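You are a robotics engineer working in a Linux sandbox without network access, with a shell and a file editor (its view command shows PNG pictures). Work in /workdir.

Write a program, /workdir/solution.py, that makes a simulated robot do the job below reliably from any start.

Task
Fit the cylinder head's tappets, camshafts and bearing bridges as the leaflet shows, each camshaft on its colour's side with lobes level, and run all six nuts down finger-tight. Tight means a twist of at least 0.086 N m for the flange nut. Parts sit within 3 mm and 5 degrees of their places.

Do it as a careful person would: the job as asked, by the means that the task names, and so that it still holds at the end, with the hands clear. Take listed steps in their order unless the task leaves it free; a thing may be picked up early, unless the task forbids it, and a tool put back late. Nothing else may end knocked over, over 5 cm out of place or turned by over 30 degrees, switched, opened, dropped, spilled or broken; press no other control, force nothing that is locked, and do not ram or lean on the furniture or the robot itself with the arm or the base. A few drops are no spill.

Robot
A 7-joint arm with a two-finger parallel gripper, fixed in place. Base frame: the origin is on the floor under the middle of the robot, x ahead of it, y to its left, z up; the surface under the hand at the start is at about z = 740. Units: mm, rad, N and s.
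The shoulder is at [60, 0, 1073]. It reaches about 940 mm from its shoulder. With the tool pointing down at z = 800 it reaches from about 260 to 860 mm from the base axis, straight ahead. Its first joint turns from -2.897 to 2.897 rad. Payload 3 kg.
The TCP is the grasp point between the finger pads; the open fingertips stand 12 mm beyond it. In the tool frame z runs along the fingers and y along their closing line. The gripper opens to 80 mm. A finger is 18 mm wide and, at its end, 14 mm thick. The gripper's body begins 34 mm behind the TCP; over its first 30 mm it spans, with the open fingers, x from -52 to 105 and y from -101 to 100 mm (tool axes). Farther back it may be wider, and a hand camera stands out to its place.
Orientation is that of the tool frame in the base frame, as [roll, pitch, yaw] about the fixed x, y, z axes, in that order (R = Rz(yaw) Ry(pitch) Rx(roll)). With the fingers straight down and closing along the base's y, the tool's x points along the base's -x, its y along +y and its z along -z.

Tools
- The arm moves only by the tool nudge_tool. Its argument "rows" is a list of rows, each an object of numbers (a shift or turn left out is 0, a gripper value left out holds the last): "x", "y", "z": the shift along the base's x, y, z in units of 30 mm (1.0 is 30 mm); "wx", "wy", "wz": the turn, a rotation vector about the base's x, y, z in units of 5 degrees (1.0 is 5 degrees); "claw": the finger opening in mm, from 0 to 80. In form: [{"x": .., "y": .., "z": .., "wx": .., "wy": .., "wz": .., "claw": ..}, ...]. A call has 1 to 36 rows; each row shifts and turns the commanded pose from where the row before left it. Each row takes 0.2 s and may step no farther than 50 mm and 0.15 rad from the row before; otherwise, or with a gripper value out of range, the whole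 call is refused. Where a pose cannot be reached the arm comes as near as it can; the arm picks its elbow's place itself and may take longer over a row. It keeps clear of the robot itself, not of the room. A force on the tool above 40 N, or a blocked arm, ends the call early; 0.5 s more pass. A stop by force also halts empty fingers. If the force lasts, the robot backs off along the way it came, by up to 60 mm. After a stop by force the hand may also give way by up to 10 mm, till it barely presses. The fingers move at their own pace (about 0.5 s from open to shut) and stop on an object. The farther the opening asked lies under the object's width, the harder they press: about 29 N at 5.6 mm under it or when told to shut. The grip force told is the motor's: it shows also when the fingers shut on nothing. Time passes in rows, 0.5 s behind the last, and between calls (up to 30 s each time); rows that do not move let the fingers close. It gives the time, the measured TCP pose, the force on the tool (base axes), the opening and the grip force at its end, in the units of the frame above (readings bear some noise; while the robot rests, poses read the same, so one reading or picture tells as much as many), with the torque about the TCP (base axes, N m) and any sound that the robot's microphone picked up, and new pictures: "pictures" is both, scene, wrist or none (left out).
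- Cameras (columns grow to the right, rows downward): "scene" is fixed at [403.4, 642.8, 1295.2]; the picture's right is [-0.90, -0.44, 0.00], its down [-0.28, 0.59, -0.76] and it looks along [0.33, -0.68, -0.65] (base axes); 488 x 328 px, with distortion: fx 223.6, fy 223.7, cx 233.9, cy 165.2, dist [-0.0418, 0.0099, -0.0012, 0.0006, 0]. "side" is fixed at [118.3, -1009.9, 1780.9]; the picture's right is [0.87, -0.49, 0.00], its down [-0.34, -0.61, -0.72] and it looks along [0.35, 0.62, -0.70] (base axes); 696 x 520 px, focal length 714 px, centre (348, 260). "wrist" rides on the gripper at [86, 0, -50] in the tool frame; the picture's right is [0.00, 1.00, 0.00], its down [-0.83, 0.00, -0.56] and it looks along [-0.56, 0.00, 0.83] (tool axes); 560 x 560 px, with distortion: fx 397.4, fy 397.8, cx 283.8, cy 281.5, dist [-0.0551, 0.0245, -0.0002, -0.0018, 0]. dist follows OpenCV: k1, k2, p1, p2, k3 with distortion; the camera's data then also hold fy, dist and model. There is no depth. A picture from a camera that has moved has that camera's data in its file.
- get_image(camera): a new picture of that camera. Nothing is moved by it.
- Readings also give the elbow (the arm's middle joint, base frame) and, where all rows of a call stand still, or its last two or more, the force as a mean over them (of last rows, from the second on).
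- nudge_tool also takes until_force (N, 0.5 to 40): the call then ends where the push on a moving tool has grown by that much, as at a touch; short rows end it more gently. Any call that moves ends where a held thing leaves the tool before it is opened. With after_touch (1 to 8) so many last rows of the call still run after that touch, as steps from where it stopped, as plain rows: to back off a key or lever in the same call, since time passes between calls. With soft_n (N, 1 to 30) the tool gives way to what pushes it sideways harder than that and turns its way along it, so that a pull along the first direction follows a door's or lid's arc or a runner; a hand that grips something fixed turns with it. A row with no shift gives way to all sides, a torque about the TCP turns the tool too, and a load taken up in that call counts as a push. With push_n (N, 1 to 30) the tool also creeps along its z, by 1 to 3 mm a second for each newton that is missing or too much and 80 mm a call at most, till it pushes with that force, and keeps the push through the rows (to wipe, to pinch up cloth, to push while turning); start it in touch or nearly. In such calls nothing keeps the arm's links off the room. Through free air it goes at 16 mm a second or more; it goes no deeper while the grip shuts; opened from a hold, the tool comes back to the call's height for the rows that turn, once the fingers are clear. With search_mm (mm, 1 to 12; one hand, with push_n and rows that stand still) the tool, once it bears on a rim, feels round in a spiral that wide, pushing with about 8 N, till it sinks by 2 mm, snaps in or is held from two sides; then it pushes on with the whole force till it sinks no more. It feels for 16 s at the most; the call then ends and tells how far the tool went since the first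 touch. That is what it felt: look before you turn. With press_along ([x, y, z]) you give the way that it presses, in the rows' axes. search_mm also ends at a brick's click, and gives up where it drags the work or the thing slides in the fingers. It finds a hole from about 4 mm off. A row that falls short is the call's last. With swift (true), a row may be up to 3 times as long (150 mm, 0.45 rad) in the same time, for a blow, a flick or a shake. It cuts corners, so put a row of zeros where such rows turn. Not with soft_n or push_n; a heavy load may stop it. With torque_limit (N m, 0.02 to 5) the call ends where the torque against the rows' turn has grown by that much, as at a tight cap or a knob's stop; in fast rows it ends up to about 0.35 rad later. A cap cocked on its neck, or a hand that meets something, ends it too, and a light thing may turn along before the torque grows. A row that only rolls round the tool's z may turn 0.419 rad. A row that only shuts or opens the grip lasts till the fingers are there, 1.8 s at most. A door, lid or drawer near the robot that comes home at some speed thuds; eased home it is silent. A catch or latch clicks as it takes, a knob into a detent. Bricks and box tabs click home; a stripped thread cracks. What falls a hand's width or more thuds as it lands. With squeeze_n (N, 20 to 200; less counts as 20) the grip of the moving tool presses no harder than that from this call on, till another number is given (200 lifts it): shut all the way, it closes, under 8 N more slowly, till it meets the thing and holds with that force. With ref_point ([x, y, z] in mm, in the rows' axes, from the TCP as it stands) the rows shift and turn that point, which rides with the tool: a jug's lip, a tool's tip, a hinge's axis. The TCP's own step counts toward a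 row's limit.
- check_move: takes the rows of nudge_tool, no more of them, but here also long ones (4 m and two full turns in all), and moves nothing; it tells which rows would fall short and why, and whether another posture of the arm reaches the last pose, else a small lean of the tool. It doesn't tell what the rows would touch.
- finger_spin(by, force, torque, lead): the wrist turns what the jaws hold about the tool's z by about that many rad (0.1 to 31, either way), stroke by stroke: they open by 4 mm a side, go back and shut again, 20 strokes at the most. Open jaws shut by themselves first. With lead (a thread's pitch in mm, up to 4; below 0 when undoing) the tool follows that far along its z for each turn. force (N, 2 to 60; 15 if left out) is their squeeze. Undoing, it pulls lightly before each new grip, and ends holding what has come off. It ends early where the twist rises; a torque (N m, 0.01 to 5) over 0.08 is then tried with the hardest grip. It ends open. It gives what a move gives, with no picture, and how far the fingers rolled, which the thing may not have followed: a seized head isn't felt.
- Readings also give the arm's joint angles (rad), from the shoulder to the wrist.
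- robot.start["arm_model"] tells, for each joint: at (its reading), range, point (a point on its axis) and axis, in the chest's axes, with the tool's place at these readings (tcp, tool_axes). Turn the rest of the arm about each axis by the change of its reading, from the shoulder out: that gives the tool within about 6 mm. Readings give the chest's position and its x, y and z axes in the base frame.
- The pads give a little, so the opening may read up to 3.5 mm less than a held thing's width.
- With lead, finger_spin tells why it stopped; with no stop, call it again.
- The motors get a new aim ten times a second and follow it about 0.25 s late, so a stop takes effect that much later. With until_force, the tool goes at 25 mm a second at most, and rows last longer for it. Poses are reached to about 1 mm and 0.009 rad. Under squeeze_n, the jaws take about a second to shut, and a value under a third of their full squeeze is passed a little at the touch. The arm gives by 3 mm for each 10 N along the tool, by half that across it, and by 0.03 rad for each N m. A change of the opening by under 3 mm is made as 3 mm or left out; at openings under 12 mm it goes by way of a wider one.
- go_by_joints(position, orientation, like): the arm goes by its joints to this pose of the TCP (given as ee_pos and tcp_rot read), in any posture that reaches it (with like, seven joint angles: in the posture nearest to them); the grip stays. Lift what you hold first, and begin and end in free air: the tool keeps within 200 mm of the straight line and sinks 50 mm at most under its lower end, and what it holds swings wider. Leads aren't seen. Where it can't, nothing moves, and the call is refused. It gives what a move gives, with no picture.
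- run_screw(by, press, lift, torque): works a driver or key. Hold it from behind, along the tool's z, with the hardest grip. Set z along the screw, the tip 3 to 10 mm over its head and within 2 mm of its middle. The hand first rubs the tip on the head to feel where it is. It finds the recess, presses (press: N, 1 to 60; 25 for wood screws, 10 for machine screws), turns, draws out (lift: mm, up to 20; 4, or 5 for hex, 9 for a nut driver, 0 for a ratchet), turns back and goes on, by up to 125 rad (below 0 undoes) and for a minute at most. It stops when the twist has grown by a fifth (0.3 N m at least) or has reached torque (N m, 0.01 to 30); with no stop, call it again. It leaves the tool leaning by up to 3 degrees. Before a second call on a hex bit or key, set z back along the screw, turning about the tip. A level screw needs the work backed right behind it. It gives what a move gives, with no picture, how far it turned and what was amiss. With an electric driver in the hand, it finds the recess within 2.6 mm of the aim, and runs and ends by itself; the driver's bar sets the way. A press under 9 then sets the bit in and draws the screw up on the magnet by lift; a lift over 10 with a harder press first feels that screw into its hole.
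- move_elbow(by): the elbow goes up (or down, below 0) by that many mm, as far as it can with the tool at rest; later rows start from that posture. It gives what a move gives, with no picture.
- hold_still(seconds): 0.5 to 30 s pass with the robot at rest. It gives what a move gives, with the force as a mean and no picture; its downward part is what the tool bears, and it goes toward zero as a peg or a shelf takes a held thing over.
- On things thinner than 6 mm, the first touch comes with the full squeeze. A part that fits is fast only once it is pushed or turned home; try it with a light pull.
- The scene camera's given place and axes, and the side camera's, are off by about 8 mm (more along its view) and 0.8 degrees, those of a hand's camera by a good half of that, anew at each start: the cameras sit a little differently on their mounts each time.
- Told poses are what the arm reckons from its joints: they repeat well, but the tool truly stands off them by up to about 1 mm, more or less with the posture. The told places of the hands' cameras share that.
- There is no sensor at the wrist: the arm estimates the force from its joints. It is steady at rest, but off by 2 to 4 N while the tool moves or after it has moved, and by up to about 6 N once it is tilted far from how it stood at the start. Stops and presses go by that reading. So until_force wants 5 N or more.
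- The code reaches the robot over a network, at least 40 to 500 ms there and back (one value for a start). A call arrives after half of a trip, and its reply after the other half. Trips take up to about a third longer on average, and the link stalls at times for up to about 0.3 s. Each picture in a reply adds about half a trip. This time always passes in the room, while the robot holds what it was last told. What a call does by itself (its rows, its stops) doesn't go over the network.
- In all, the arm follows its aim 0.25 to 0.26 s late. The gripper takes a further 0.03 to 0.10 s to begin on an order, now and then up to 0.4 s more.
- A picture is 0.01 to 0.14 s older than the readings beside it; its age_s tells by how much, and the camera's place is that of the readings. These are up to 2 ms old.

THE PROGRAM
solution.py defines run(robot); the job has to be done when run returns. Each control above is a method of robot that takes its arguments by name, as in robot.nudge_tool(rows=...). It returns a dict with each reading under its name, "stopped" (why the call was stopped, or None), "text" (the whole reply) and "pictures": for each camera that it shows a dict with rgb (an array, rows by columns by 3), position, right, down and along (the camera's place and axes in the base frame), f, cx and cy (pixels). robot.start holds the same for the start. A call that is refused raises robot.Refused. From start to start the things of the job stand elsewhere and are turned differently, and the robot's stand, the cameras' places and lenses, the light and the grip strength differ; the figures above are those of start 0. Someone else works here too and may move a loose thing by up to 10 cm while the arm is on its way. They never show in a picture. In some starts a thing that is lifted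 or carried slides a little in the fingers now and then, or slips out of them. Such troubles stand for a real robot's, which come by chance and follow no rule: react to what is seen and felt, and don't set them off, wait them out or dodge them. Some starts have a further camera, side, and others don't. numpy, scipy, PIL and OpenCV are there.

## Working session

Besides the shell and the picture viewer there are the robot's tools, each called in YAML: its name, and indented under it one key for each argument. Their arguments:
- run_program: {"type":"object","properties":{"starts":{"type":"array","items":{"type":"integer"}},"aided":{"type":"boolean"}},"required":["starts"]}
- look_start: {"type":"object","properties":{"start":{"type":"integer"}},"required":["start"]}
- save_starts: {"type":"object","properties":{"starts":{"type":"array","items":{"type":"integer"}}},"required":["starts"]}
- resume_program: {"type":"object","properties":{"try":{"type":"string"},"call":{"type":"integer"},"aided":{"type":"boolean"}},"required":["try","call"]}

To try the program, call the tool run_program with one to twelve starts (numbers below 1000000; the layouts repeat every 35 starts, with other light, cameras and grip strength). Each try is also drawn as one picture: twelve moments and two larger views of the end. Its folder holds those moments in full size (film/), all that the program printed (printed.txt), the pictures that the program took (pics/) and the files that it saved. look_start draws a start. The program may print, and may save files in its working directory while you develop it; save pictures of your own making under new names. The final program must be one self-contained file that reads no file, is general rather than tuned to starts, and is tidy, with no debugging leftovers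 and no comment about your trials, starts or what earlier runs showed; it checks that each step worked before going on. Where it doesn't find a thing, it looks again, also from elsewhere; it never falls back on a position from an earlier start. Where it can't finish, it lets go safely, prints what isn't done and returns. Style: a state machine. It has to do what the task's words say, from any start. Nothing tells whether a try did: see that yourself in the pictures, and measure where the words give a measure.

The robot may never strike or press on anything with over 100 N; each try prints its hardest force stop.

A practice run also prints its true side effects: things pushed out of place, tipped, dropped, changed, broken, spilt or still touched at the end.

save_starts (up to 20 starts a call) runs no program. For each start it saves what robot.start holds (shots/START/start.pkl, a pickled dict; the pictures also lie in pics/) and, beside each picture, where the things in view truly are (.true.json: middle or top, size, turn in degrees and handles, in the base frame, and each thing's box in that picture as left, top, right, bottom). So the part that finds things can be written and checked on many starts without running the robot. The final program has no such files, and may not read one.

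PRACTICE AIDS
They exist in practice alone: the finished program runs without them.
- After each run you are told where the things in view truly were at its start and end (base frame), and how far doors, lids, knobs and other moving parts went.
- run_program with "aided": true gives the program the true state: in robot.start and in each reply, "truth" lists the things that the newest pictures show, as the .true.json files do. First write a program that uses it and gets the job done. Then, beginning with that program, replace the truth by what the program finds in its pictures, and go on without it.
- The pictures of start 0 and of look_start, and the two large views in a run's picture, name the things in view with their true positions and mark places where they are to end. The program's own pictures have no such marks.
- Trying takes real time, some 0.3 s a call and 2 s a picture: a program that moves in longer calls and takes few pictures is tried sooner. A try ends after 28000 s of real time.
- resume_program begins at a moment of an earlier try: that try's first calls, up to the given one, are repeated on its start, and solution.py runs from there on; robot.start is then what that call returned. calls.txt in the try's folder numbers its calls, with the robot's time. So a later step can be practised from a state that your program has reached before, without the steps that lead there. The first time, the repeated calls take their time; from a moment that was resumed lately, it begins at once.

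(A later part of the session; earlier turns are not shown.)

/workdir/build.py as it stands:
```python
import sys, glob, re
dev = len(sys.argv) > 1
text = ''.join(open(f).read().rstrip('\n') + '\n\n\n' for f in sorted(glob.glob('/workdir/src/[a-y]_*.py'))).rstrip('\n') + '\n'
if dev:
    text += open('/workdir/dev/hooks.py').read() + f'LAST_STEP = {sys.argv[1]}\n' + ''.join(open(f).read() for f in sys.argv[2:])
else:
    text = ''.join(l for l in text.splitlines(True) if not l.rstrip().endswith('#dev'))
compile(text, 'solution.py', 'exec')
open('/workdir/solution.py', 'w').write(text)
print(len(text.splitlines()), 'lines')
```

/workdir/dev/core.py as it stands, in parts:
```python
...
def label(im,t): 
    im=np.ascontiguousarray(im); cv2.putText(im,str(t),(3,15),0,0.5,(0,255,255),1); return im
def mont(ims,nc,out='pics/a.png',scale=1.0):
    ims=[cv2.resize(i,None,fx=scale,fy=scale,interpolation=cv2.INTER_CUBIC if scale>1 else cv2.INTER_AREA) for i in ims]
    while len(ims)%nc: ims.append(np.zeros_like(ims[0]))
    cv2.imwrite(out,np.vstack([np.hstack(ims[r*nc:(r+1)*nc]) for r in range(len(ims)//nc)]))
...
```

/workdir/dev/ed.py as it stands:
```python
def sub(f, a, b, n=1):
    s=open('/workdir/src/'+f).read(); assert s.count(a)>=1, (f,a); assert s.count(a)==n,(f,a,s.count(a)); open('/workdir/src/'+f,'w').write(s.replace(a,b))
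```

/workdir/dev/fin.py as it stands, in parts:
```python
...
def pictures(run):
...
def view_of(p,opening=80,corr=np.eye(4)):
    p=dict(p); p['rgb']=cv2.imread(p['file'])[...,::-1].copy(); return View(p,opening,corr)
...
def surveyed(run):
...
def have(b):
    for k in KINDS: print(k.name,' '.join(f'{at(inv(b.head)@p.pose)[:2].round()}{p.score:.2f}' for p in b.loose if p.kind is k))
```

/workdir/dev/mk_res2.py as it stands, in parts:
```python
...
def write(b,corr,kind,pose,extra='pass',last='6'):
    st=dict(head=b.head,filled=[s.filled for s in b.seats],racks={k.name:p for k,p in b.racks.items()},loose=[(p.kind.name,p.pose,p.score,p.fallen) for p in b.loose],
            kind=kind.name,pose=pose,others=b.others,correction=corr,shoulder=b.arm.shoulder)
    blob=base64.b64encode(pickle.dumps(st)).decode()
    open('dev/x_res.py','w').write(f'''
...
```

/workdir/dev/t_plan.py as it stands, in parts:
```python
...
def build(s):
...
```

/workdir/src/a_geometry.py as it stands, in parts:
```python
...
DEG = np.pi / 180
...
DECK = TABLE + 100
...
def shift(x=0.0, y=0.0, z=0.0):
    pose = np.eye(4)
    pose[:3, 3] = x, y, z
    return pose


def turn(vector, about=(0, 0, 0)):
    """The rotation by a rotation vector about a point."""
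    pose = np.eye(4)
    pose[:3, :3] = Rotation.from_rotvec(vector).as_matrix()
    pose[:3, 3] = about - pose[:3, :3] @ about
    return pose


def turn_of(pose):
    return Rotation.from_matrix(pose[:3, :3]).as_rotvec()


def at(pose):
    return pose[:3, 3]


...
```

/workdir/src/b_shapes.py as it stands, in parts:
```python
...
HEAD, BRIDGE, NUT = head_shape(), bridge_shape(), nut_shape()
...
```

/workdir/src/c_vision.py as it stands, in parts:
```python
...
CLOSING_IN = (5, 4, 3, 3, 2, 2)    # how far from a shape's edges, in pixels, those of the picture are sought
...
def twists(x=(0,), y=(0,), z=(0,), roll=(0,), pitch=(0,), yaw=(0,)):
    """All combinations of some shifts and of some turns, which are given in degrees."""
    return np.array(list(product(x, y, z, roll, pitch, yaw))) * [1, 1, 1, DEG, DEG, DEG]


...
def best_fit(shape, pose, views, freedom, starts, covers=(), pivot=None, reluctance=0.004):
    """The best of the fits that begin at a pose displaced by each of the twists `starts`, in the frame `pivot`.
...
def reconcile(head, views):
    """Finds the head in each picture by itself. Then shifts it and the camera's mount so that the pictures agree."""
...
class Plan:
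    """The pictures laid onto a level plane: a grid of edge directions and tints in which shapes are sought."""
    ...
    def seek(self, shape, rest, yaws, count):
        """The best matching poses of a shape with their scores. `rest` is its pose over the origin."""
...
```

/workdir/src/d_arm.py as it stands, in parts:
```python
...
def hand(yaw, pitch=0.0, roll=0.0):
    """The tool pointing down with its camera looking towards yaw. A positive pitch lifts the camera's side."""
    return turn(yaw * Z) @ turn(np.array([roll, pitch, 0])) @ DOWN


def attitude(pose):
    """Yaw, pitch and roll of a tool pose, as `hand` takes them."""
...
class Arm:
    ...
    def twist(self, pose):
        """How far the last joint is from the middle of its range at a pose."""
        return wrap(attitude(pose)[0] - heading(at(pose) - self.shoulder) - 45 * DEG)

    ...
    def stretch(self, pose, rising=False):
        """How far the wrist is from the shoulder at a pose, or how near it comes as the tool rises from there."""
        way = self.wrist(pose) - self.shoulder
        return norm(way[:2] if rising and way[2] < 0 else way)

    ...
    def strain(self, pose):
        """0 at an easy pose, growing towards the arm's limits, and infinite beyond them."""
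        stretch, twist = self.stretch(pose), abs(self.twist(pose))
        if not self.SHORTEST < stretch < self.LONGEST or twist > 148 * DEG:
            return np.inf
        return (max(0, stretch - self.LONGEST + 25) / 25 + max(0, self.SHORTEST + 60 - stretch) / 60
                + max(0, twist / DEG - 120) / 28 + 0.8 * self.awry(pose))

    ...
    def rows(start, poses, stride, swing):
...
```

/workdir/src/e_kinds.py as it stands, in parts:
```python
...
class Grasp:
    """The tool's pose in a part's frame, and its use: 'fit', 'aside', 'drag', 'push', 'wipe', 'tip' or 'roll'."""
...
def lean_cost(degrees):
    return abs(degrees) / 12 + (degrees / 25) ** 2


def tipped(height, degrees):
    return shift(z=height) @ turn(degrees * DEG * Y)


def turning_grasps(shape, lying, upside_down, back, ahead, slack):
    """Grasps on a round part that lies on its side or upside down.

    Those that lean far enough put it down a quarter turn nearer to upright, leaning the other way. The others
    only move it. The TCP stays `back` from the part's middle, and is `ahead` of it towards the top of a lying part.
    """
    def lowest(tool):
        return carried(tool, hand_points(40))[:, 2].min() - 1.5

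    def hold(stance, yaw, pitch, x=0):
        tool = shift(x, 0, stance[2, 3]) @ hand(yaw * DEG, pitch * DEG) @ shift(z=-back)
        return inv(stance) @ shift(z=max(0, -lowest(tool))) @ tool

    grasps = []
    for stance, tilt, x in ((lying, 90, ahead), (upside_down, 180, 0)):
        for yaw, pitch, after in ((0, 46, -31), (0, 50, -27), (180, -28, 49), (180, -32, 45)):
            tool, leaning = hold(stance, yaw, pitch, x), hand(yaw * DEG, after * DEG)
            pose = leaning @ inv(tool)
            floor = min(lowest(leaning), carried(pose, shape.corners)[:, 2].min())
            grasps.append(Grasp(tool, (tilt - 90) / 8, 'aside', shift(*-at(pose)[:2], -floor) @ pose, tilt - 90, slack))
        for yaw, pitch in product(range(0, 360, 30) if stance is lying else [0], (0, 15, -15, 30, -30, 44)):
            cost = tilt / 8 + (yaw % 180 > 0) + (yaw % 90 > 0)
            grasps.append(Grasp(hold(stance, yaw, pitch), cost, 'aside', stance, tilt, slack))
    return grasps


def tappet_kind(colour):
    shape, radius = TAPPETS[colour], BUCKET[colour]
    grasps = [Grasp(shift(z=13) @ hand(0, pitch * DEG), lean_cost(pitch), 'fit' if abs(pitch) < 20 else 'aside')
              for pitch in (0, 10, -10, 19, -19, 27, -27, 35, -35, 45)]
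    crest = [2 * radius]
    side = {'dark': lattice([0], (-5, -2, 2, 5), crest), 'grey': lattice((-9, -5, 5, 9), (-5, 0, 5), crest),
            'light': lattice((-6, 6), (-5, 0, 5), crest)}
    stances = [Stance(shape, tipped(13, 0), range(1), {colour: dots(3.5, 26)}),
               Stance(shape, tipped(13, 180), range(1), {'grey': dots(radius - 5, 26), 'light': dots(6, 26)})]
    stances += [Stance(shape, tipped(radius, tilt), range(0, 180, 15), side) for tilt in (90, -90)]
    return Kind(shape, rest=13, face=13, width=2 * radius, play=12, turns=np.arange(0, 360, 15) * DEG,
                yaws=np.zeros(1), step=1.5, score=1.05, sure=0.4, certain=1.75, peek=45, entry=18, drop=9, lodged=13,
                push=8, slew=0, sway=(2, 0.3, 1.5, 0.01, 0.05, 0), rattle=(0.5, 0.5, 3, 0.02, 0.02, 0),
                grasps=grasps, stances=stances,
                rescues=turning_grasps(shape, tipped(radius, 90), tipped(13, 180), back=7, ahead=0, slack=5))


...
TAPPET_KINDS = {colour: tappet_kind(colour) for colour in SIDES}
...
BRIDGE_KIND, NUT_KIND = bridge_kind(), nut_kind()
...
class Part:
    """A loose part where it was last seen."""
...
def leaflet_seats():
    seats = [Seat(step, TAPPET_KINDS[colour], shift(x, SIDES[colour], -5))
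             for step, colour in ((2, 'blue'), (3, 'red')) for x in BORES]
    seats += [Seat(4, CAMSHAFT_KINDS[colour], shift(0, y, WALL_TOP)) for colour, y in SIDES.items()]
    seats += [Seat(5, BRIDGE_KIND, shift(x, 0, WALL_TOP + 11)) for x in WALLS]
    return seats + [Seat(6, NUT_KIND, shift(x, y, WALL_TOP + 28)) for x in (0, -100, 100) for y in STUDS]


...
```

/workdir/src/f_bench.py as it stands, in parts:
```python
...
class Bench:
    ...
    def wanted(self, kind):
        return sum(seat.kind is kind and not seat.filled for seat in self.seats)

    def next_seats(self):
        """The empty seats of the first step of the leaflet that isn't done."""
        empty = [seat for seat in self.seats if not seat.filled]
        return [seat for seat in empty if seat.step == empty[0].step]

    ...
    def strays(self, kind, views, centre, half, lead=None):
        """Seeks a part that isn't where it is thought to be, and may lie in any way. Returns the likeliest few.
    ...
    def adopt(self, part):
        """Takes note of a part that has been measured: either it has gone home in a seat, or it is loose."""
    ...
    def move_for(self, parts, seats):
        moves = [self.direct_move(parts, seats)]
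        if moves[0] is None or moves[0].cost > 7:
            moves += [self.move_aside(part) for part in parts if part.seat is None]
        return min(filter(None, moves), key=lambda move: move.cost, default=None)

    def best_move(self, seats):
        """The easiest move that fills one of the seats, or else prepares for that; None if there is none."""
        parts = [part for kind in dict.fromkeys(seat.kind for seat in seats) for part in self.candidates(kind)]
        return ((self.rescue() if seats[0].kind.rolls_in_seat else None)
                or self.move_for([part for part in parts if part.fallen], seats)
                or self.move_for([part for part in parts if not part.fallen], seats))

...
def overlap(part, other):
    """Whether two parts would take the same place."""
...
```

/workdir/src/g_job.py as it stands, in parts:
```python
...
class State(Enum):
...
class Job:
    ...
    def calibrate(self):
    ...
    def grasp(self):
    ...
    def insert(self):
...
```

View /workdir/pics/a.png

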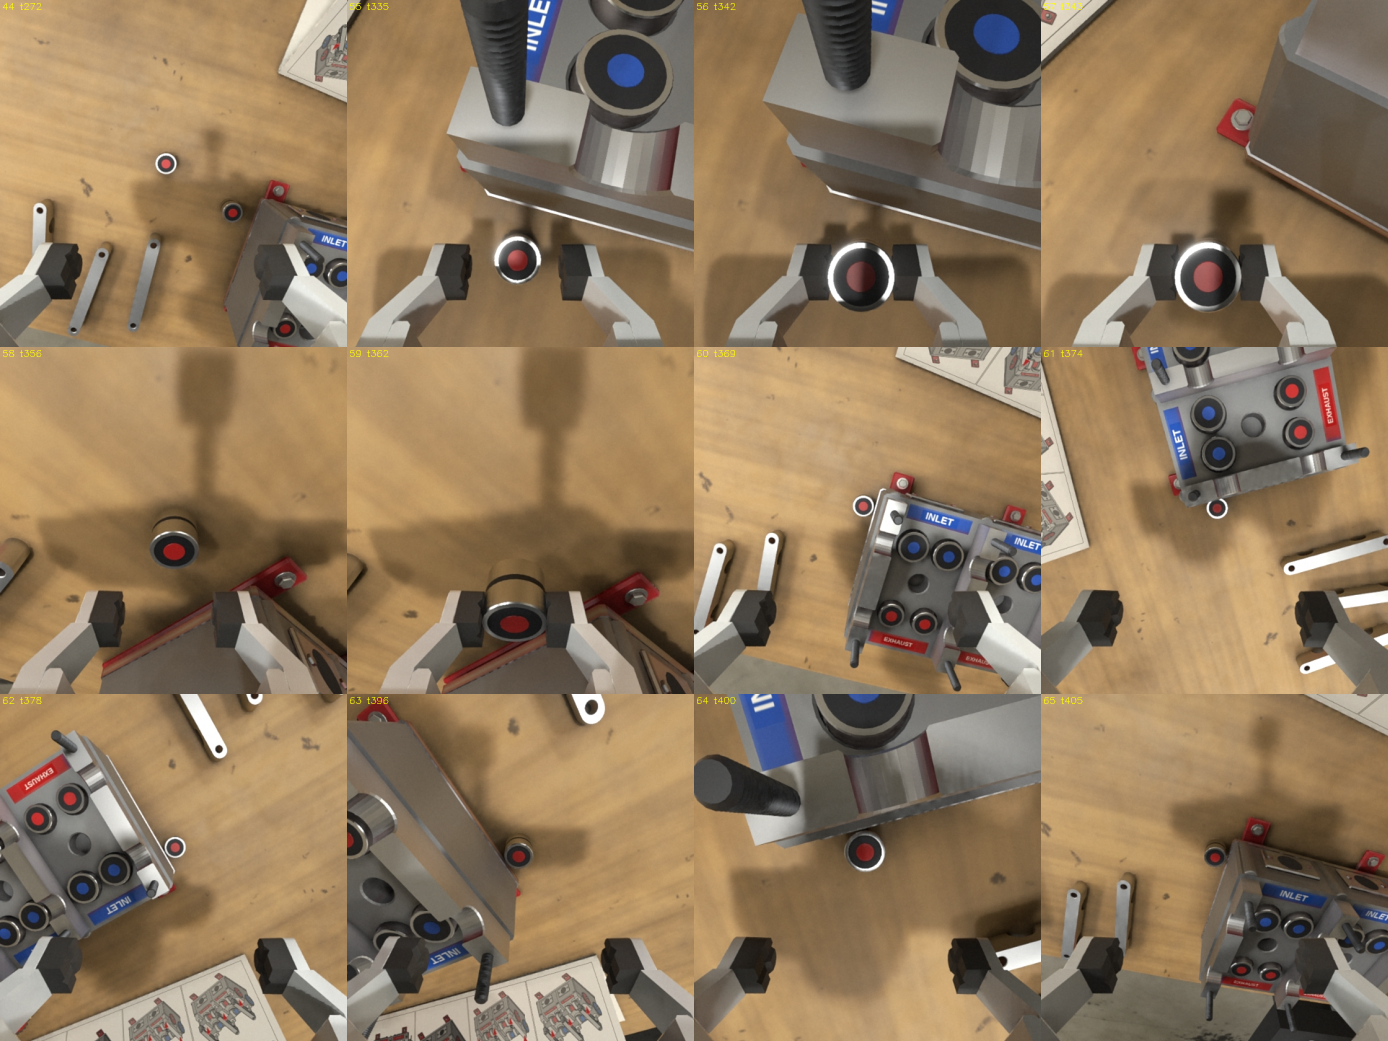

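```bash
cd /workdir && cat > dev/t_549c.py <<'EOF'
from mk_res2 import *
b, corr, P, views = surveyed('043_start549'); hq = lambda p: at(inv(b.head) @ p).round(1)
for s in b.seats[:7]: s.filled = True
b.loose = [p for p in b.loose if 'tappet' not in p.kind.name]
K = TAPPET_KINDS['red']
V = [view_of(p, 80, corr) for p in P[63:66]]
lead = b.head @ shift(-131, 56, -87)
f = b.strays(K, V, at(lead), 45, lead); print([(round(p.score, 2), hq(p.pose), round(np.arccos(p.pose[2, 2]) / DEG)) for p in f[:2]])
pickle.dump((b.head, corr, f[0].pose, [(p.kind.name, p.pose, p.score) for p in b.loose], b.others, {k.name: p for k, p in b.racks.items()}), open('/tmp/549.pkl', 'wb'))
write(b, corr, K, f[0].pose, 'job.step = 3; b.adopt(job.leads.pop()); job.find_head = lambda: State.CHOOSE; job.setbacks = 12', '3')
b.arm.aim = V[-1].tool; b.adopt(f[0]); part = f[0]
m = b.best_move(b.next_seats())
print(m.grasp.use, m.cost, part.fallen, hq(part.pose))
for n, p in (('pick', m.pick), ('place', m.place)): print(n, hq(p), (np.array(attitude(inv(b.head) @ p)) / DEG).round(), round(b.arm.stretch(p)), round(b.arm.twist(p) / DEG), b.arm.strain(p))
have(b)
EOF
python3 dev/t_549c.py
```

```text
2225 lines
[(np.float64(3.13), array([-128.8,   56.6,  -87.1]), 0), (np.float64(1.45), array([-92.3,  73.4,  67.8]), 177)]
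wipe 29.34287465704321 False [-128.8   56.6  -87. ]
pick [-133.7   55.3  -58.6] [-165.   58.   -0.] 669 25 0.0
place [-177.2   43.7  -58.6] [-165.   58.   -0.] 695 21 0.2406521359069984
blue camshaft [330.  83.]0.86
red camshaft [325. 157.]0.90
bridge [-313. -125.]1.57 [-395.  -84.]1.53 [-236.  -92.]1.48
blue tappet 
red tappet [-129.   57.]3.13
nut [395.   1.]1.39 [245. -86.]1.39 [ 274. -172.]1.36 [ 235. -177.]1.35 [ 179. -161.]1.34 [164. -27.]1.31
```

resume_program:
  try: "043_start549"
  call: 242
  aided: false

```text
start 549: the program ran to its end; ended at 592 s after 82 calls; force stops 0; side effects: none; picture: runs/045_start549/film.png
truly, at the start (base frame, mm): blue inlet camshaft middle [-18.0, -557.0, 781.0], turned -176.0 degrees; wide bucket tappet middle [704.0, -514.0, 753.0], turned -154.0 degrees; wide bucket tappet middle [468.0, -392.0, 753.0], turned -156.0 degrees; wide bucket tappet middle [575.0, -518.0, 753.0], turned 150.0 degrees; wide bucket tappet middle [477.0, -666.0, 753.0], turned 173.0 degrees; red exhaust camshaft middle [-13.0, -631.0, 781.0], turned -176.0 degrees; narrow bucket tappet middle [644.0, -591.0, 753.0], turned -160.0 degrees; narrow bucket tappet middle [445.0, -530.0, 753.0], turned -164.0 degrees; narrow bucket tappet middle [756.0, -447.0, 753.0], turned 164.0 degrees; narrow bucket tappet middle [558.0, -691.0, 753.0], turned 171.0 degrees; bearing bridge middle [695.0, -391.0, 751.0], turned -172.0 degrees; bearing bridge middle [613.0, -350.0, 751.0], turned 173.0 degrees; bearing bridge middle [536.0, -383.0, 751.0], turned -179.0 degrees; flange nut middle [122.0, -314.0, 746.0], turned 179.0 degrees; flange nut middle [26.0, -303.0, 746.0], turned -176.0 degrees; flange nut middle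 [-94.0, -476.0, 746.0], turned -147.0 degrees
truly, at the end (base frame, mm): blue inlet camshaft middle [-18.0, -557.0, 781.0], turned -176.0 degrees; wide bucket tappet middle [231.0, -515.0, 835.0], turned 71.0 degrees; wide bucket tappet middle [269.0, -515.0, 835.0], turned -38.0 degrees; wide bucket tappet middle [369.0, -515.0, 835.0], turned 75.0 degrees; wide bucket tappet middle [331.0, -515.0, 835.0], turned 156.0 degrees; red exhaust camshaft middle [-13.0, -631.0, 781.0], turned -176.0 degrees; narrow bucket tappet middle [269.0, -435.0, 835.0], turned -114.0 degrees; narrow bucket tappet middle [429.0, -532.0, 753.0], turned -161.0 degrees; narrow bucket tappet middle [369.0, -435.0, 835.0], turned -169.0 degrees; narrow bucket tappet middle [331.0, -435.0, 835.0], turned 36.0 degrees; bearing bridge middle [695.0, -391.0, 751.0], turned -172.0 degrees; bearing bridge middle [613.0, -350.0, 751.0], turned 173.0 degrees; bearing bridge middle [536.0, -383.0, 751.0], turned -179.0 degrees; flange nut middle [122.0, -314.0, 746.0], turned 179.0 degrees; flange nut middle [26.0, -303.0, 746.0], turned -176.0 degrees; flange nut middle [-94.0, -476.0, 746.0], turned -147.0 degrees
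Not done: the red tappet at [ 69. -40.] mm from the middle of the head.
Not done: the blue camshaft at [ 0. 40.] mm from the middle of the head.
Not done: the red camshaft at [  0. -40.] mm from the middle of the head.
Not done: the bridge at [-100.    0.] mm from the middle of the head.
Not done: the bridge at [0. 0.] mm from the middle of the head.
Not done: the bridge at [100.   0.] mm from the middle of the head.
Not done: the nut at [  0. -69.] mm from the middle of the head.
Not done: the nut at [ 0. 69.] mm from the middle of the head.
Not done: the nut at [-100.  -69.] mm from the middle of the head.
Not done: the nut at [-100.   69.] mm from the middle of the head.
Not done: the nut at [100. -69.] mm from the middle of the head.
Not done: the nut at [100.  69.] mm from the middle of the head.
```

```bash
cd /workdir && ./n 045_start549 0 9999 150 | grep -v "#" | head -24; grep -h -A2 "^[0-9]* pressed" runs/0[1-4]*/notes.txt | grep "pressed\|wiped" | cut -c1-110 | tail -24
```

```text
0 move red tappet [-128.8 56.6 -87. ] wipe c29.3 [14.9 58. 0. ] -> aside 0.0 [-172.2 45. -87. ] [-165. 58. -0.]
417 pressed [0.4 -0.3 -1.5] [1.3, -3.0, 4.2]
420 wiped [-0.5 0.4 -9.5] [-0.1, -2.5, 2.1]
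437 have red tappet 1 
437 leads s3.39 [-128. 57. -88.] t5 | s1.71 [-84. 72. 13.] t90 | s1.54 [-234. -23. -66.] t177 | s1.50 [-105. -43. 26.] t177 | s1.46 [-52. -1. 11.] t17
461 examined s3.11 [-128.8 56.7 -87.1] t1 | s1.52 [-98.4 81.6 68.4] t176 | s1.42 [-88.5 71. 68.4] t179 | s1.38 [-112.4 70.9 68.5] t179 | s1.34 [-91.6 
461 move red tappet [-128.8 56.7 -87. ] wipe c32.3 [14.9 58. 0. ] -> aside 0.0 [-172.3 45.1 -87. ] [-165. 58. -0.]
478 pressed [0.7 0.7 -1.5] [0.6, -3.2, 4.8]
481 wiped [0.2 2. -7.8] [0.4, -3.6, 3.9]
498 have red tappet 1 
498 leads s3.38 [-128. 57. -88.] t6 | s1.72 [-234. -24. -65.] t177 | s1.53 [-105. -43. 26.] t177 | s1.50 [-84. 72. 13.] t90 | s1.46 [-52. -0. 10.] t17
523 examined s3.10 [-128.5 56.6 -87.7] t1 | s1.46 [-91. 97.1 -77.2] t2 | s1.44 [-90.9 73.8 67.9] t179 | s1.41 [-112.6 69.9 68.6] t179 | s1.24 [-106.5 
523 move red tappet [-128.5 56.6 -87. ] wipe c35.3 [14.9 58. 0. ] -> aside 0.0 [-172. 44.9 -87. ] [-165. 58. -0.]
539 pressed [1.3 -0.1 -1.6] [1.0, -1.7, 4.3]
542 wiped [0.1 0.9 -9. ] [0.2, -3.9, 2.9]
559 have red tappet 1 
559 leads s3.25 [-127. 57. -87.] t6 | s1.67 [-234. -24. -66.] t175 | s1.65 [-106. -42. 27.] t177 | s1.61 [-83. 72. 12.] t90 | s1.47 [-95. 73. 39.] t91
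585 examined s3.17 [-128.9 56.6 -87.4] t0 | s1.53 [-97.1 79.4 67.9] t178 | s1.43 [-90.7 97.1 -77.1] t1 | s1.42 [-112.4 70.6 68.8] t179 | s1.25 [-88.3 
1465 pressed [-0.2  1.3 -6. ] [0.4, -3.9, 3.1]
1468 wiped [ -1.3   1.8 -14.8] [1.4, -4.5, 3.6]
1572 pressed [ 1.   0.8 -2.2] [0.2, -3.9, 3.6]
1575 wiped [  0.1   2.  -10.6] [0.9, -5.4, 2.1]
1687 pressed [ 0.6  1.3 -2.7] [-0.6, -3.7, 4.9]
1690 wiped [-0.6  0.4 -6.8] [0.5, -5.0, 1.9]
1793 pressed [ 0.3  0.5 -2.4] [-0.6, -3.9, 2.7]
1796 wiped [ 0.8 -0.3 -6.9] [2.4, -5.0, 2.2]
1910 pressed [-0.5  1.1 -8. ] [1.7, -2.7, 1.6]
1913 wiped [  9.2  -1.7 -19.7] [1.1, -2.1, 1.4]
2023 pressed [-0.7  0.9 -1.9] [-1.4, -3.6, 3.8]
2027 wiped [-1.4  0.6 -8.5] [1.8, -4.3, 3.1]
2130 pressed [-0.   0.7 -2. ] [-1.0, -2.9, 4.9]
2134 wiped [-0.8  0.5 -6.5] [0.8, -4.7, 2.7]
727 pressed [526.4 384.3 910.2] [-0.7, 3.1, 0.0] 12.50
847 pressed [526.4 384.5 910.5] [-1.0, 3.1, 2.2] 12.50
1126 pressed [-0.7 -0.9 -1.1] [0.7, -0.5, 0.0]
1130 wiped [ -0.3  -1.9 -16.1] [2.6, -7.2, 7.5]
417 pressed [ 0.4 -0.3 -1.5] [1.3, -3.0, 4.2]
420 wiped [-0.5  0.4 -9.5] [-0.1, -2.5, 2.1]
478 pressed [ 0.7  0.7 -1.5] [0.6, -3.2, 4.8]
481 wiped [ 0.2  2.  -7.8] [0.4, -3.6, 3.9]
539 pressed [ 1.3 -0.1 -1.6] [1.0, -1.7, 4.3]
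542 wiped [ 0.1  0.9 -9. ] [0.2, -3.9, 2.9]
```

```bash
cd /workdir && cat > dev/t_wall.py <<'EOF'
"""which spots close round the head have a gripping move for a standing tappet or nut"""
from t_plan import *
which = sys.argv[1]
for s in map(int, sys.argv[2:]):
    b = build(s); K = NUT_KIND if which == 'nut' else TAPPET_KINDS[which]; r = 8.5 if which == 'nut' else K.width / 2
    for x in b.seats:
        x.filled = x.step < 6 if which == 'nut' else x.step == 2 and which == 'red'
    keep = [p for p in b.loose if p.kind is not K and b.wanted(p.kind)]
    seats = b.next_seats(); rows = []; t = time.time()
    for gap in (1, 6, 14):
        spots = [(sx * (112 + r + gap), y) for sx in (-1, 1) for y in (-80, -56, -30, 30, 56, 80)]
        spots += [(x, sy * (92 + r + gap)) for sy in (-1, 1) for x in (-50, 0, 50)]
        out = ''
        for i, (x, y) in enumerate(spots):
            part = Part(K, b.head @ shift(x, y, -100 + K.rest), 3, True)
            b.loose = [p for p in keep if not overlap(p, part)] + [part]
            m = b.move_for([part], seats)
            out += (' ' if i in (6, 12, 15) else '') + ('.' if m is None else m.grasp.use[0])
        rows.append(out)
    print(s, ' | '.join(rows), round(time.time() - t), flush=True)
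EOF
(timeout 500 python3 dev/t_wall.py red 24 0 27 > /tmp/w1.txt 2>&1 & timeout 500 python3 dev/t_wall.py blue 9 31 14 > /tmp/w2.txt 2>&1; wait); cat /tmp/w1.txt /tmp/w2.txt
```

```text
24 ..aaww ...... fwf ... | wwaaww a..... faf aaa | aaaaaa aa.... faf aaa 13
0 ..aawa ...... f.. aaa | awaaaa ww.... faa aaa | aaaaaa aw.... faa aaa 14
27 .wwwww ww.... .ww a.. | wwaaww aw.... aaa a.. | aaaawa aaw... aaa a.. 13
9 wwwwww w..... faf faf | wwwwwa a..... faf faf | awwwwa aa.... faf faf 12
31 ..aa.. .w.... faf faf | ..aw.. aw.... faf faf | a.awa. aa.... faf fff 13
14 wwaaaw ww.... faa faf | wwaaaa aw.... faa faf | aaaaaa aw.... fff faf 12
```

```bash
cd /workdir && python3 - <<'EOF'
import sys; sys.path.insert(0,'dev')
from ed import sub
sub('e_kinds.py', """              for pitch in (0, 10, -10, 19, -19, 27, -27, 35, -35, 45)]
""", """              for pitch in (0, 10, -10, 19, -19, 27, -27, 35, -35, 45)]
    grasps += [Grasp(shift(z=height) @ hand(0, pitch * DEG) @ shift(z=-7), lean_cost(pitch) + 3, 'aside')
               for pitch, height in ((-37, 8), (45, 9), (55, 10))]    # by the fingertips, close beside something
""")
EOF
(timeout 500 python3 dev/t_wall.py red 24 0 27 > /tmp/w1.txt 2>&1 & timeout 500 python3 dev/t_wall.py blue 9 31 14 > /tmp/w2.txt 2>&1; wait); cat /tmp/w1.txt /tmp/w2.txt
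```

```text
24 aaaaaw a..... faf aaa | aaaaaa aa.... faf aaa | aaaaaa aa.... faf aaa 16
0 a.aaaa a..... faa aaa | awaaaa aw.... faa aaa | aaaaaa aw.... faa aaa 17
27 .aaawa aw.... aaa a.. | aaaawa aa.... aaa a.. | aaaawa aaa... aaa a.. 16
9 wwwwaa a..... faf faf | awwwaa a..... faf faf | awwwaa aa.... faf faf 14
31 ..aa.. aw.... faf faf | ..awa. aa.... faf faf | a.awa. aaa... faf fff 15
14 wwaaaa aw.... faa faf | awaaaa aw.... faa faf | aaaaaa aa.... fff faf 14
```

```bash
cd /workdir && python3 dev/t_549c.py | head -5
```

```text
2227 lines
[(np.float64(3.13), array([-128.8,   56.6,  -87.1]), 0), (np.float64(1.45), array([-92.3,  73.4,  67.8]), 177)]
aside 19.397073181667118 False [-128.8   56.6  -87. ]
pick [-134.5   56.6  -73. ] [180.  55.  -0.] 707 10 0.7000564512812616
place [-180.    67.1  -73. ] [-150.   55.   -0.] 666 37 0.0
```

resume_program:
  try: "043_start549"
  call: 242
  aided: false

```text
start 549: the program ran to its end; ended at 453 s after 31 calls; force stops 0; side effects: none; picture: runs/046_start549/film.png
truly, at the start (base frame, mm): blue inlet camshaft middle [-18.0, -557.0, 781.0], turned -176.0 degrees; wide bucket tappet middle [704.0, -514.0, 753.0], turned -154.0 degrees; wide bucket tappet middle [468.0, -392.0, 753.0], turned -156.0 degrees; wide bucket tappet middle [575.0, -518.0, 753.0], turned 150.0 degrees; wide bucket tappet middle [477.0, -666.0, 753.0], turned 173.0 degrees; red exhaust camshaft middle [-13.0, -631.0, 781.0], turned -176.0 degrees; narrow bucket tappet middle [644.0, -591.0, 753.0], turned -160.0 degrees; narrow bucket tappet middle [445.0, -530.0, 753.0], turned -164.0 degrees; narrow bucket tappet middle [756.0, -447.0, 753.0], turned 164.0 degrees; narrow bucket tappet middle [558.0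, -691.0, 753.0], turned 171.0 degrees; bearing bridge middle [695.0, -391.0, 751.0], turned -172.0 degrees; bearing bridge middle [613.0, -350.0, 751.0], turned 173.0 degrees; bearing bridge middle [536.0, -383.0, 751.0], turned -179.0 degrees; flange nut middle [122.0, -314.0, 746.0], turned 179.0 degrees; flange nut middle [26.0, -303.0, 746.0], turned -176.0 degrees; flange nut middle [-94.0, -476.0, 746.0], turned -147.0 degrees
truly, at the end (base frame, mm): blue inlet camshaft middle [-18.0, -557.0, 781.0], turned -176.0 degrees; wide bucket tappet middle [231.0, -515.0, 835.0], turned 71.0 degrees; wide bucket tappet middle [269.0, -515.0, 835.0], turned -38.0 degrees; wide bucket tappet middle [369.0, -515.0, 835.0], turned 75.0 degrees; wide bucket tappet middle [331.0, -515.0, 835.0], turned 156.0 degrees; red exhaust camshaft middle [-13.0, -631.0, 781.0], turned -176.0 degrees; narrow bucket tappet middle [269.0, -435.0, 835.0], turned -114.0 degrees; narrow bucket tappet middle [231.0, -435.0, 835.0], turned 94.0 degrees; narrow bucket tappet middle [369.0, -435.0, 835.0], turned -169.0 degrees; narrow bucket tappet middle [331.0, -435.0, 835.0], turned 36.0 degrees; bearing bridge middle [695.0, -391.0, 751.0], turned -172.0 degrees; bearing bridge middle [613.0, -350.0, 751.0], turned 173.0 degrees; bearing bridge middle [536.0, -383.0, 751.0], turned -179.0 degrees; flange nut middle [122.0, -314.0, 746.0], turned 179.0 degrees; flange nut middle [26.0, -303.0, 746.0], turned -176.0 degrees; flange nut middle [-94.0, -476.0, 746.0], turned -147.0 degrees
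Not done: the blue camshaft at [ 0. 40.] mm from the middle of the head.
Not done: the red camshaft at [  0. -40.] mm from the middle of the head.
Not done: the bridge at [-100.    0.] mm from the middle of the head.
Not done: the bridge at [0. 0.] mm from the middle of the head.
Not done: the bridge at [100.   0.] mm from the middle of the head.
Not done: the nut at [  0. -69.] mm from the middle of the head.
Not done: the nut at [ 0. 69.] mm from the middle of the head.
Not done: the nut at [-100.  -69.] mm from the middle of the head.
Not done: the nut at [-100.   69.] mm from the middle of the head.
Not done: the nut at [100. -69.] mm from the middle of the head.
Not done: the nut at [100.  69.] mm from the middle of the head.
```

```bash
cd /workdir && python3 - <<'EOF'
s = open('dev/t_wall.py').read()
s = s.replace("which = sys.argv[1]\n", "which, how = sys.argv[1].split(':')\n")
s = s.replace("part = Part(K, b.head @ shift(x, y, -100 + K.rest), 3, True)",
 "lie = {'up': shift(z=K.rest), 'down': tipped(13, 180), 'along': turn((i < 12) * 90 * DEG * Z) @ tipped(r, 90), 'across': turn((i >= 12) * 90 * DEG * Z) @ tipped(r, 90)}[how]\n"
 "            part = Part(K, b.head @ shift(x, y, -100) @ lie, 3, True, how != 'up')")
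s = s.replace("for gap in (1, 6, 14)", "for gap in (1, 8)").replace("print(s, ", "print(how, s, ")
open('dev/t_wall.py', 'w').write(s)
EOF
cat > dev/w.sh <<'EOF'
(for h in down along; do timeout 250 python3 dev/t_wall.py red:$h 24 0; done > /tmp/w1.txt 2>&1 & for h in across along; do timeout 250 python3 dev/t_wall.py blue:$h 14 27; done > /tmp/w2.txt 2>&1; wait); cat /tmp/w1.txt /tmp/w2.txt
EOF
bash dev/w.sh; python3 - <<'EOF'
import sys; sys.path.insert(0,'dev')
from ed import sub
sub('e_kinds.py', "def turning_grasps(shape, lying, upside_down, back, ahead, slack):", "def turning_grasps(shape, lying, upside_down, back, ahead, slack, leans=(0, 15, -15, 30, -30, 44)):")
sub('e_kinds.py', "if stance is lying else [0], (0, 15, -15, 30, -30, 44)):", "if stance is lying else [0], leans):")
sub('e_kinds.py', "rescues=turning_grasps(shape, tipped(radius, 90), tipped(13, 180), back=7, ahead=0, slack=5))",
 "rescues=turning_grasps(shape, tipped(radius, 90), tipped(13, 180), back=7, ahead=0, slack=5,\n                                       leans=(0, 15, -15, 30, -30, 44, -37, 55)))")
EOF
echo after; bash dev/w.sh
```

```text
down 24 aaaaaa ...... waw .a. | aaaaaa a..... aaa aaa 16
down 0 ..waaa ...... wa. .a. | awwaaa aw.... waw aaa 14
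along 24 w.wwww ...... waw .a. | wwwwww a..... waw waw 10
along 0 w.wwww ...... wa. .a. | wwwwaa ww.... waw waw 8
across 14 wwwaww aw.... waw aa. | wwwaaa aw.... aaa aaa 11
across 27 wwwaww aa.... waw ... | wwaaww aw.... aaa a.. 9
along 14 wwwaww ww.... waw .a. | wwwaaa aw.... aaa aaa 9
along 27 wwaaww ww.... waw ... | wwaaww aw.... aaa a.. 9
after
down 24 aaaaaa a..... waw .a. | aaaaaa aa.... aaa aaa 17
down 0 a.waaa ...... wa. .a. | awwaaa aw.... aaa aaa 17
along 24 aaaaaw ...... waw .a. | wwwaaw a..... waw waw 17
along 0 w.waaa ...... wa. .a. | awwaaa ww.... waw waw 11
across 14 wwwaaa aw.... waw aa. | wwwaaa aw.... aaa aaa 11
across 27 aaaaww aa.... waw ... | aaaaww aw.... aaa a.. 12
along 14 wwwaaa aw.... waw .a. | wwwaaa aw.... aaa aaa 12
along 27 aaaaww aw.... waw ... | aaaaww aw.... aaa a.. 11
```

```bash
cd /workdir && ls runs/043_start552/film | tail -4 && cat > dev/ends.py <<'EOF'
"""ends.py BATCH: camshaft roll from the last two pictures, finger_spin calls and a montage of them"""
from fin import *
H = pickle.load(open('dev/lay.pkl', 'rb'))[0]
ims = []
for run in sorted(glob.glob(f'runs/{sys.argv[1]}_start*')):
    run = run[5:]; s = int(run.split('start')[1]); P = pictures(run)
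    undone = open(f'runs/{run}/printed.txt').read().count('Not done')
    if undone: print(s, 'not done:', undone); continue
    v = view_of(P[0]); head = Plan([v], at(H[s % 35]), 260, 3).seek(HEAD, shift(z=DECK), np.arange(0, 360, 6) * DEG, 1)[0][1]
    hv = [view_of(p) for p in P[1:6]]; head, corr = calibrate(reconcile(head, hv), [], hv, CLOSING_IN)
    seats = leaflet_seats(); out = []
    for seat, p in zip(seats[8:10], P[-2:]):
        view = view_of(p, 38, corr); covers = [(HEAD, head)] + [(x.kind.shape, head @ x.pose) for x in seats if x is not seat]
        pose, q = best_fit(seat.kind.shape, head @ seat.pose, [view], seat.kind.rattle, twists(roll=(0, -8, 8, -16, 16)), covers)
        out.append(f'{turn_of(inv(head @ seat.pose) @ pose)[0] / DEG:+.1f} (q{q:.2f})')
    print(s, 'roll', *out, 'spins', open(f'runs/{run}/calls.txt').read().count('finger_spin'), flush=True)
    im = cv2.imread(f'runs/{run}/film.png'); ims.append(label(cv2.resize(cv2.imread(sorted(glob.glob(f'runs/{run}/film/*'))[-1]), (400, 400)), s))
mont(ims, 4, scale=0.9)
EOF
timeout 560 python3 dev/ends.py 043
```

```text
08_1008s.png
09_1259s.png
10_1526s.png
11_1732s.png
525 roll +1.0 (q0.80) +0.8 (q0.80) spins 12
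527 roll -0.1 (q0.84) -0.2 (q0.81) spins 13
530 roll +0.3 (q0.70) +0.5 (q0.71) spins 16
534 roll -0.7 (q0.63) +0.6 (q0.66) spins 12
537 roll +0.0 (q0.85) +0.1 (q0.82) spins 15
539 roll -1.3 (q0.74) +0.1 (q0.76) spins 15
541 roll -1.0 (q0.77) +0.7 (q0.80) spins 13
549 not done: 12
552 roll +0.1 (q0.85) -0.1 (q0.82) spins 17
553 roll -0.5 (q0.74) +0.4 (q0.78) spins 12
556 roll -0.4 (q0.75) +0.5 (q0.77) spins 12
558 roll +0.6 (q0.80) -0.1 (q0.77) spins 15
```

View /workdir/pics/a.png

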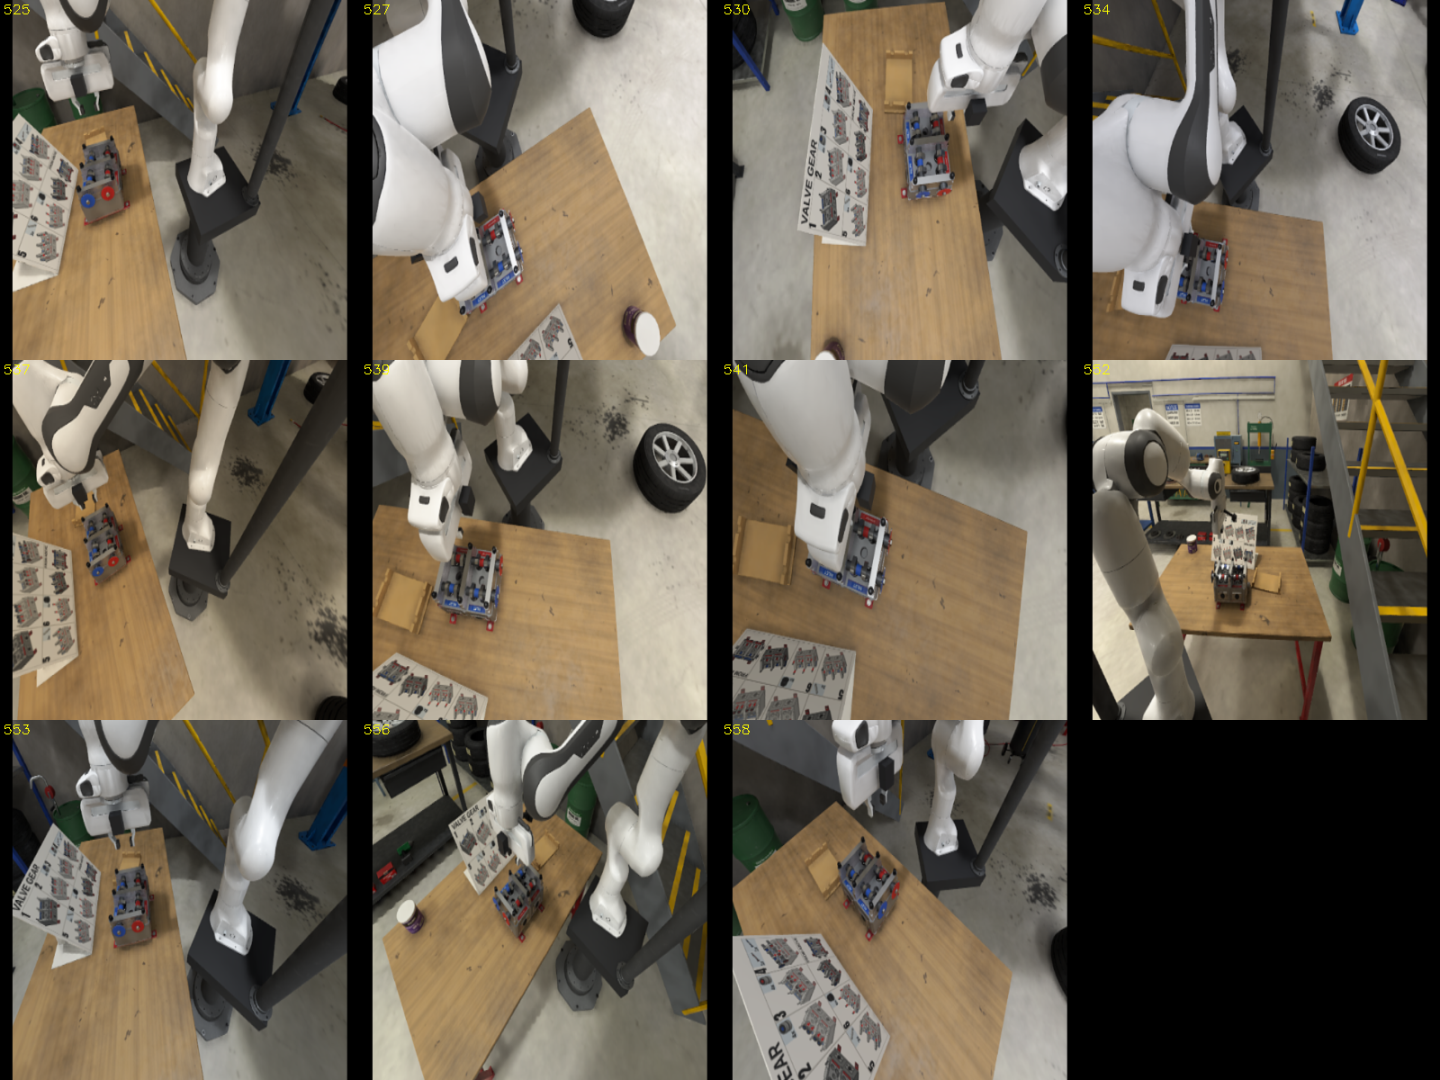

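```bash
cd /workdir && python3 - <<'EOF'
import sys; sys.path.insert(0,'dev')
from ed import sub
sub('e_kinds.py', "def turning_grasps(shape, lying, upside_down, back, ahead, slack, leans=(0, 15, -15, 30, -30, 44)):", "def turning_grasps(shape, lying, upside_down, back, ahead, slack, steep=()):")
sub('e_kinds.py', "if stance is lying else [0], leans):", "if stance is lying else [0], (0, 15, -15, 30, -30, 44, *steep)):")
sub('e_kinds.py', "slack=5,\n                                       leans=(0, 15, -15, 30, -30, 44, -37, 55)))", "slack=5,\n                                       steep=(-37, 55)))")
sub('e_kinds.py', """    only move it. The TCP stays `back` from the part's middle, and is `ahead` of it towards the top of a lying part.
""", """    only move it, and may also lean by the degrees `steep`. The TCP stays `back` from the part's middle, and is
    `ahead` of it towards the top of a lying part.
""")
EOF
python3 build.py; awk 'length>120' solution.py | wc -l; diff old/solution_043.py solution.py; (timeout 550 python3 dev/t_plan.py $(seq 0 17) > /tmp/p1.txt 2>&1 &  timeout 550 python3 dev/t_plan.py $(seq 18 34) > /tmp/p2.txt 2>&1; wait); cat /tmp/p1.txt /tmp/p2.txt | cut -c1-200
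```

```text
2127 lines
0
1094c1094
< def turning_grasps(shape, lying, upside_down, back, ahead, slack):
---
> def turning_grasps(shape, lying, upside_down, back, ahead, slack, steep=()):
1098c1098,1099
<     only move it. The TCP stays `back` from the part's middle, and is `ahead` of it towards the top of a lying part.
---
>     only move it, and may also lean by the degrees `steep`. The TCP stays `back` from the part's middle, and is
>     `ahead` of it towards the top of a lying part.
1114c1115
<         for yaw, pitch in product(range(0, 360, 30) if stance is lying else [0], (0, 15, -15, 30, -30, 44)):
---
>         for yaw, pitch in product(range(0, 360, 30) if stance is lying else [0], (0, 15, -15, 30, -30, 44, *steep)):
1123a1125,1126
>     grasps += [Grasp(shift(z=height) @ hand(0, pitch * DEG) @ shift(z=-7), lean_cost(pitch) + 3, 'aside')
>                for pitch, height in ((-37, 8), (45, 9), (55, 10))]    # by the fingertips, close beside something
1134c1137,1138
<                 rescues=turning_grasps(shape, tipped(radius, 90), tipped(13, 180), back=7, ahead=0, slack=5))
---
>                 rescues=turning_grasps(shape, tipped(radius, 90), tipped(13, 180), back=7, ahead=0, slack=5,
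>                                        steep=(-37, 55)))
6 3 CAM c3.1 b15.7 r-12
12 3 CAM c3.2 b15.7 r-12
14 4 STUCK nut [array([110., -77.])]
19 5 bridge[-147.  -33.] c18.3 p-12 r-0 y-72 ASIDE drag; low nut 211
21 4 nut[135. -74.] c15.2 p-31 r-0 y-0 ASIDE aside
23 4 CAM c4.3 b15.2 r-18
27 3 bridge[-140.  -33.] c17.3 p-22 r-0 y-72 ASIDE drag
28 4 bridge[-145.  -14.] c21.7 p-34 r-0 y-100 ASIDE push
30 3 bridge[-141.  -81.] c22.2 p-22 r0 y-72 ASIDE drag; low bridge 205
```

```bash
cd /workdir && mkdir -p old/src_047 && cp src/*.py old/src_047/ && cp solution.py old/solution_047.py && md5sum solution.py
```

```text
3b6ee09d77703cb851ea5a332efc2dbe  solution.py
```

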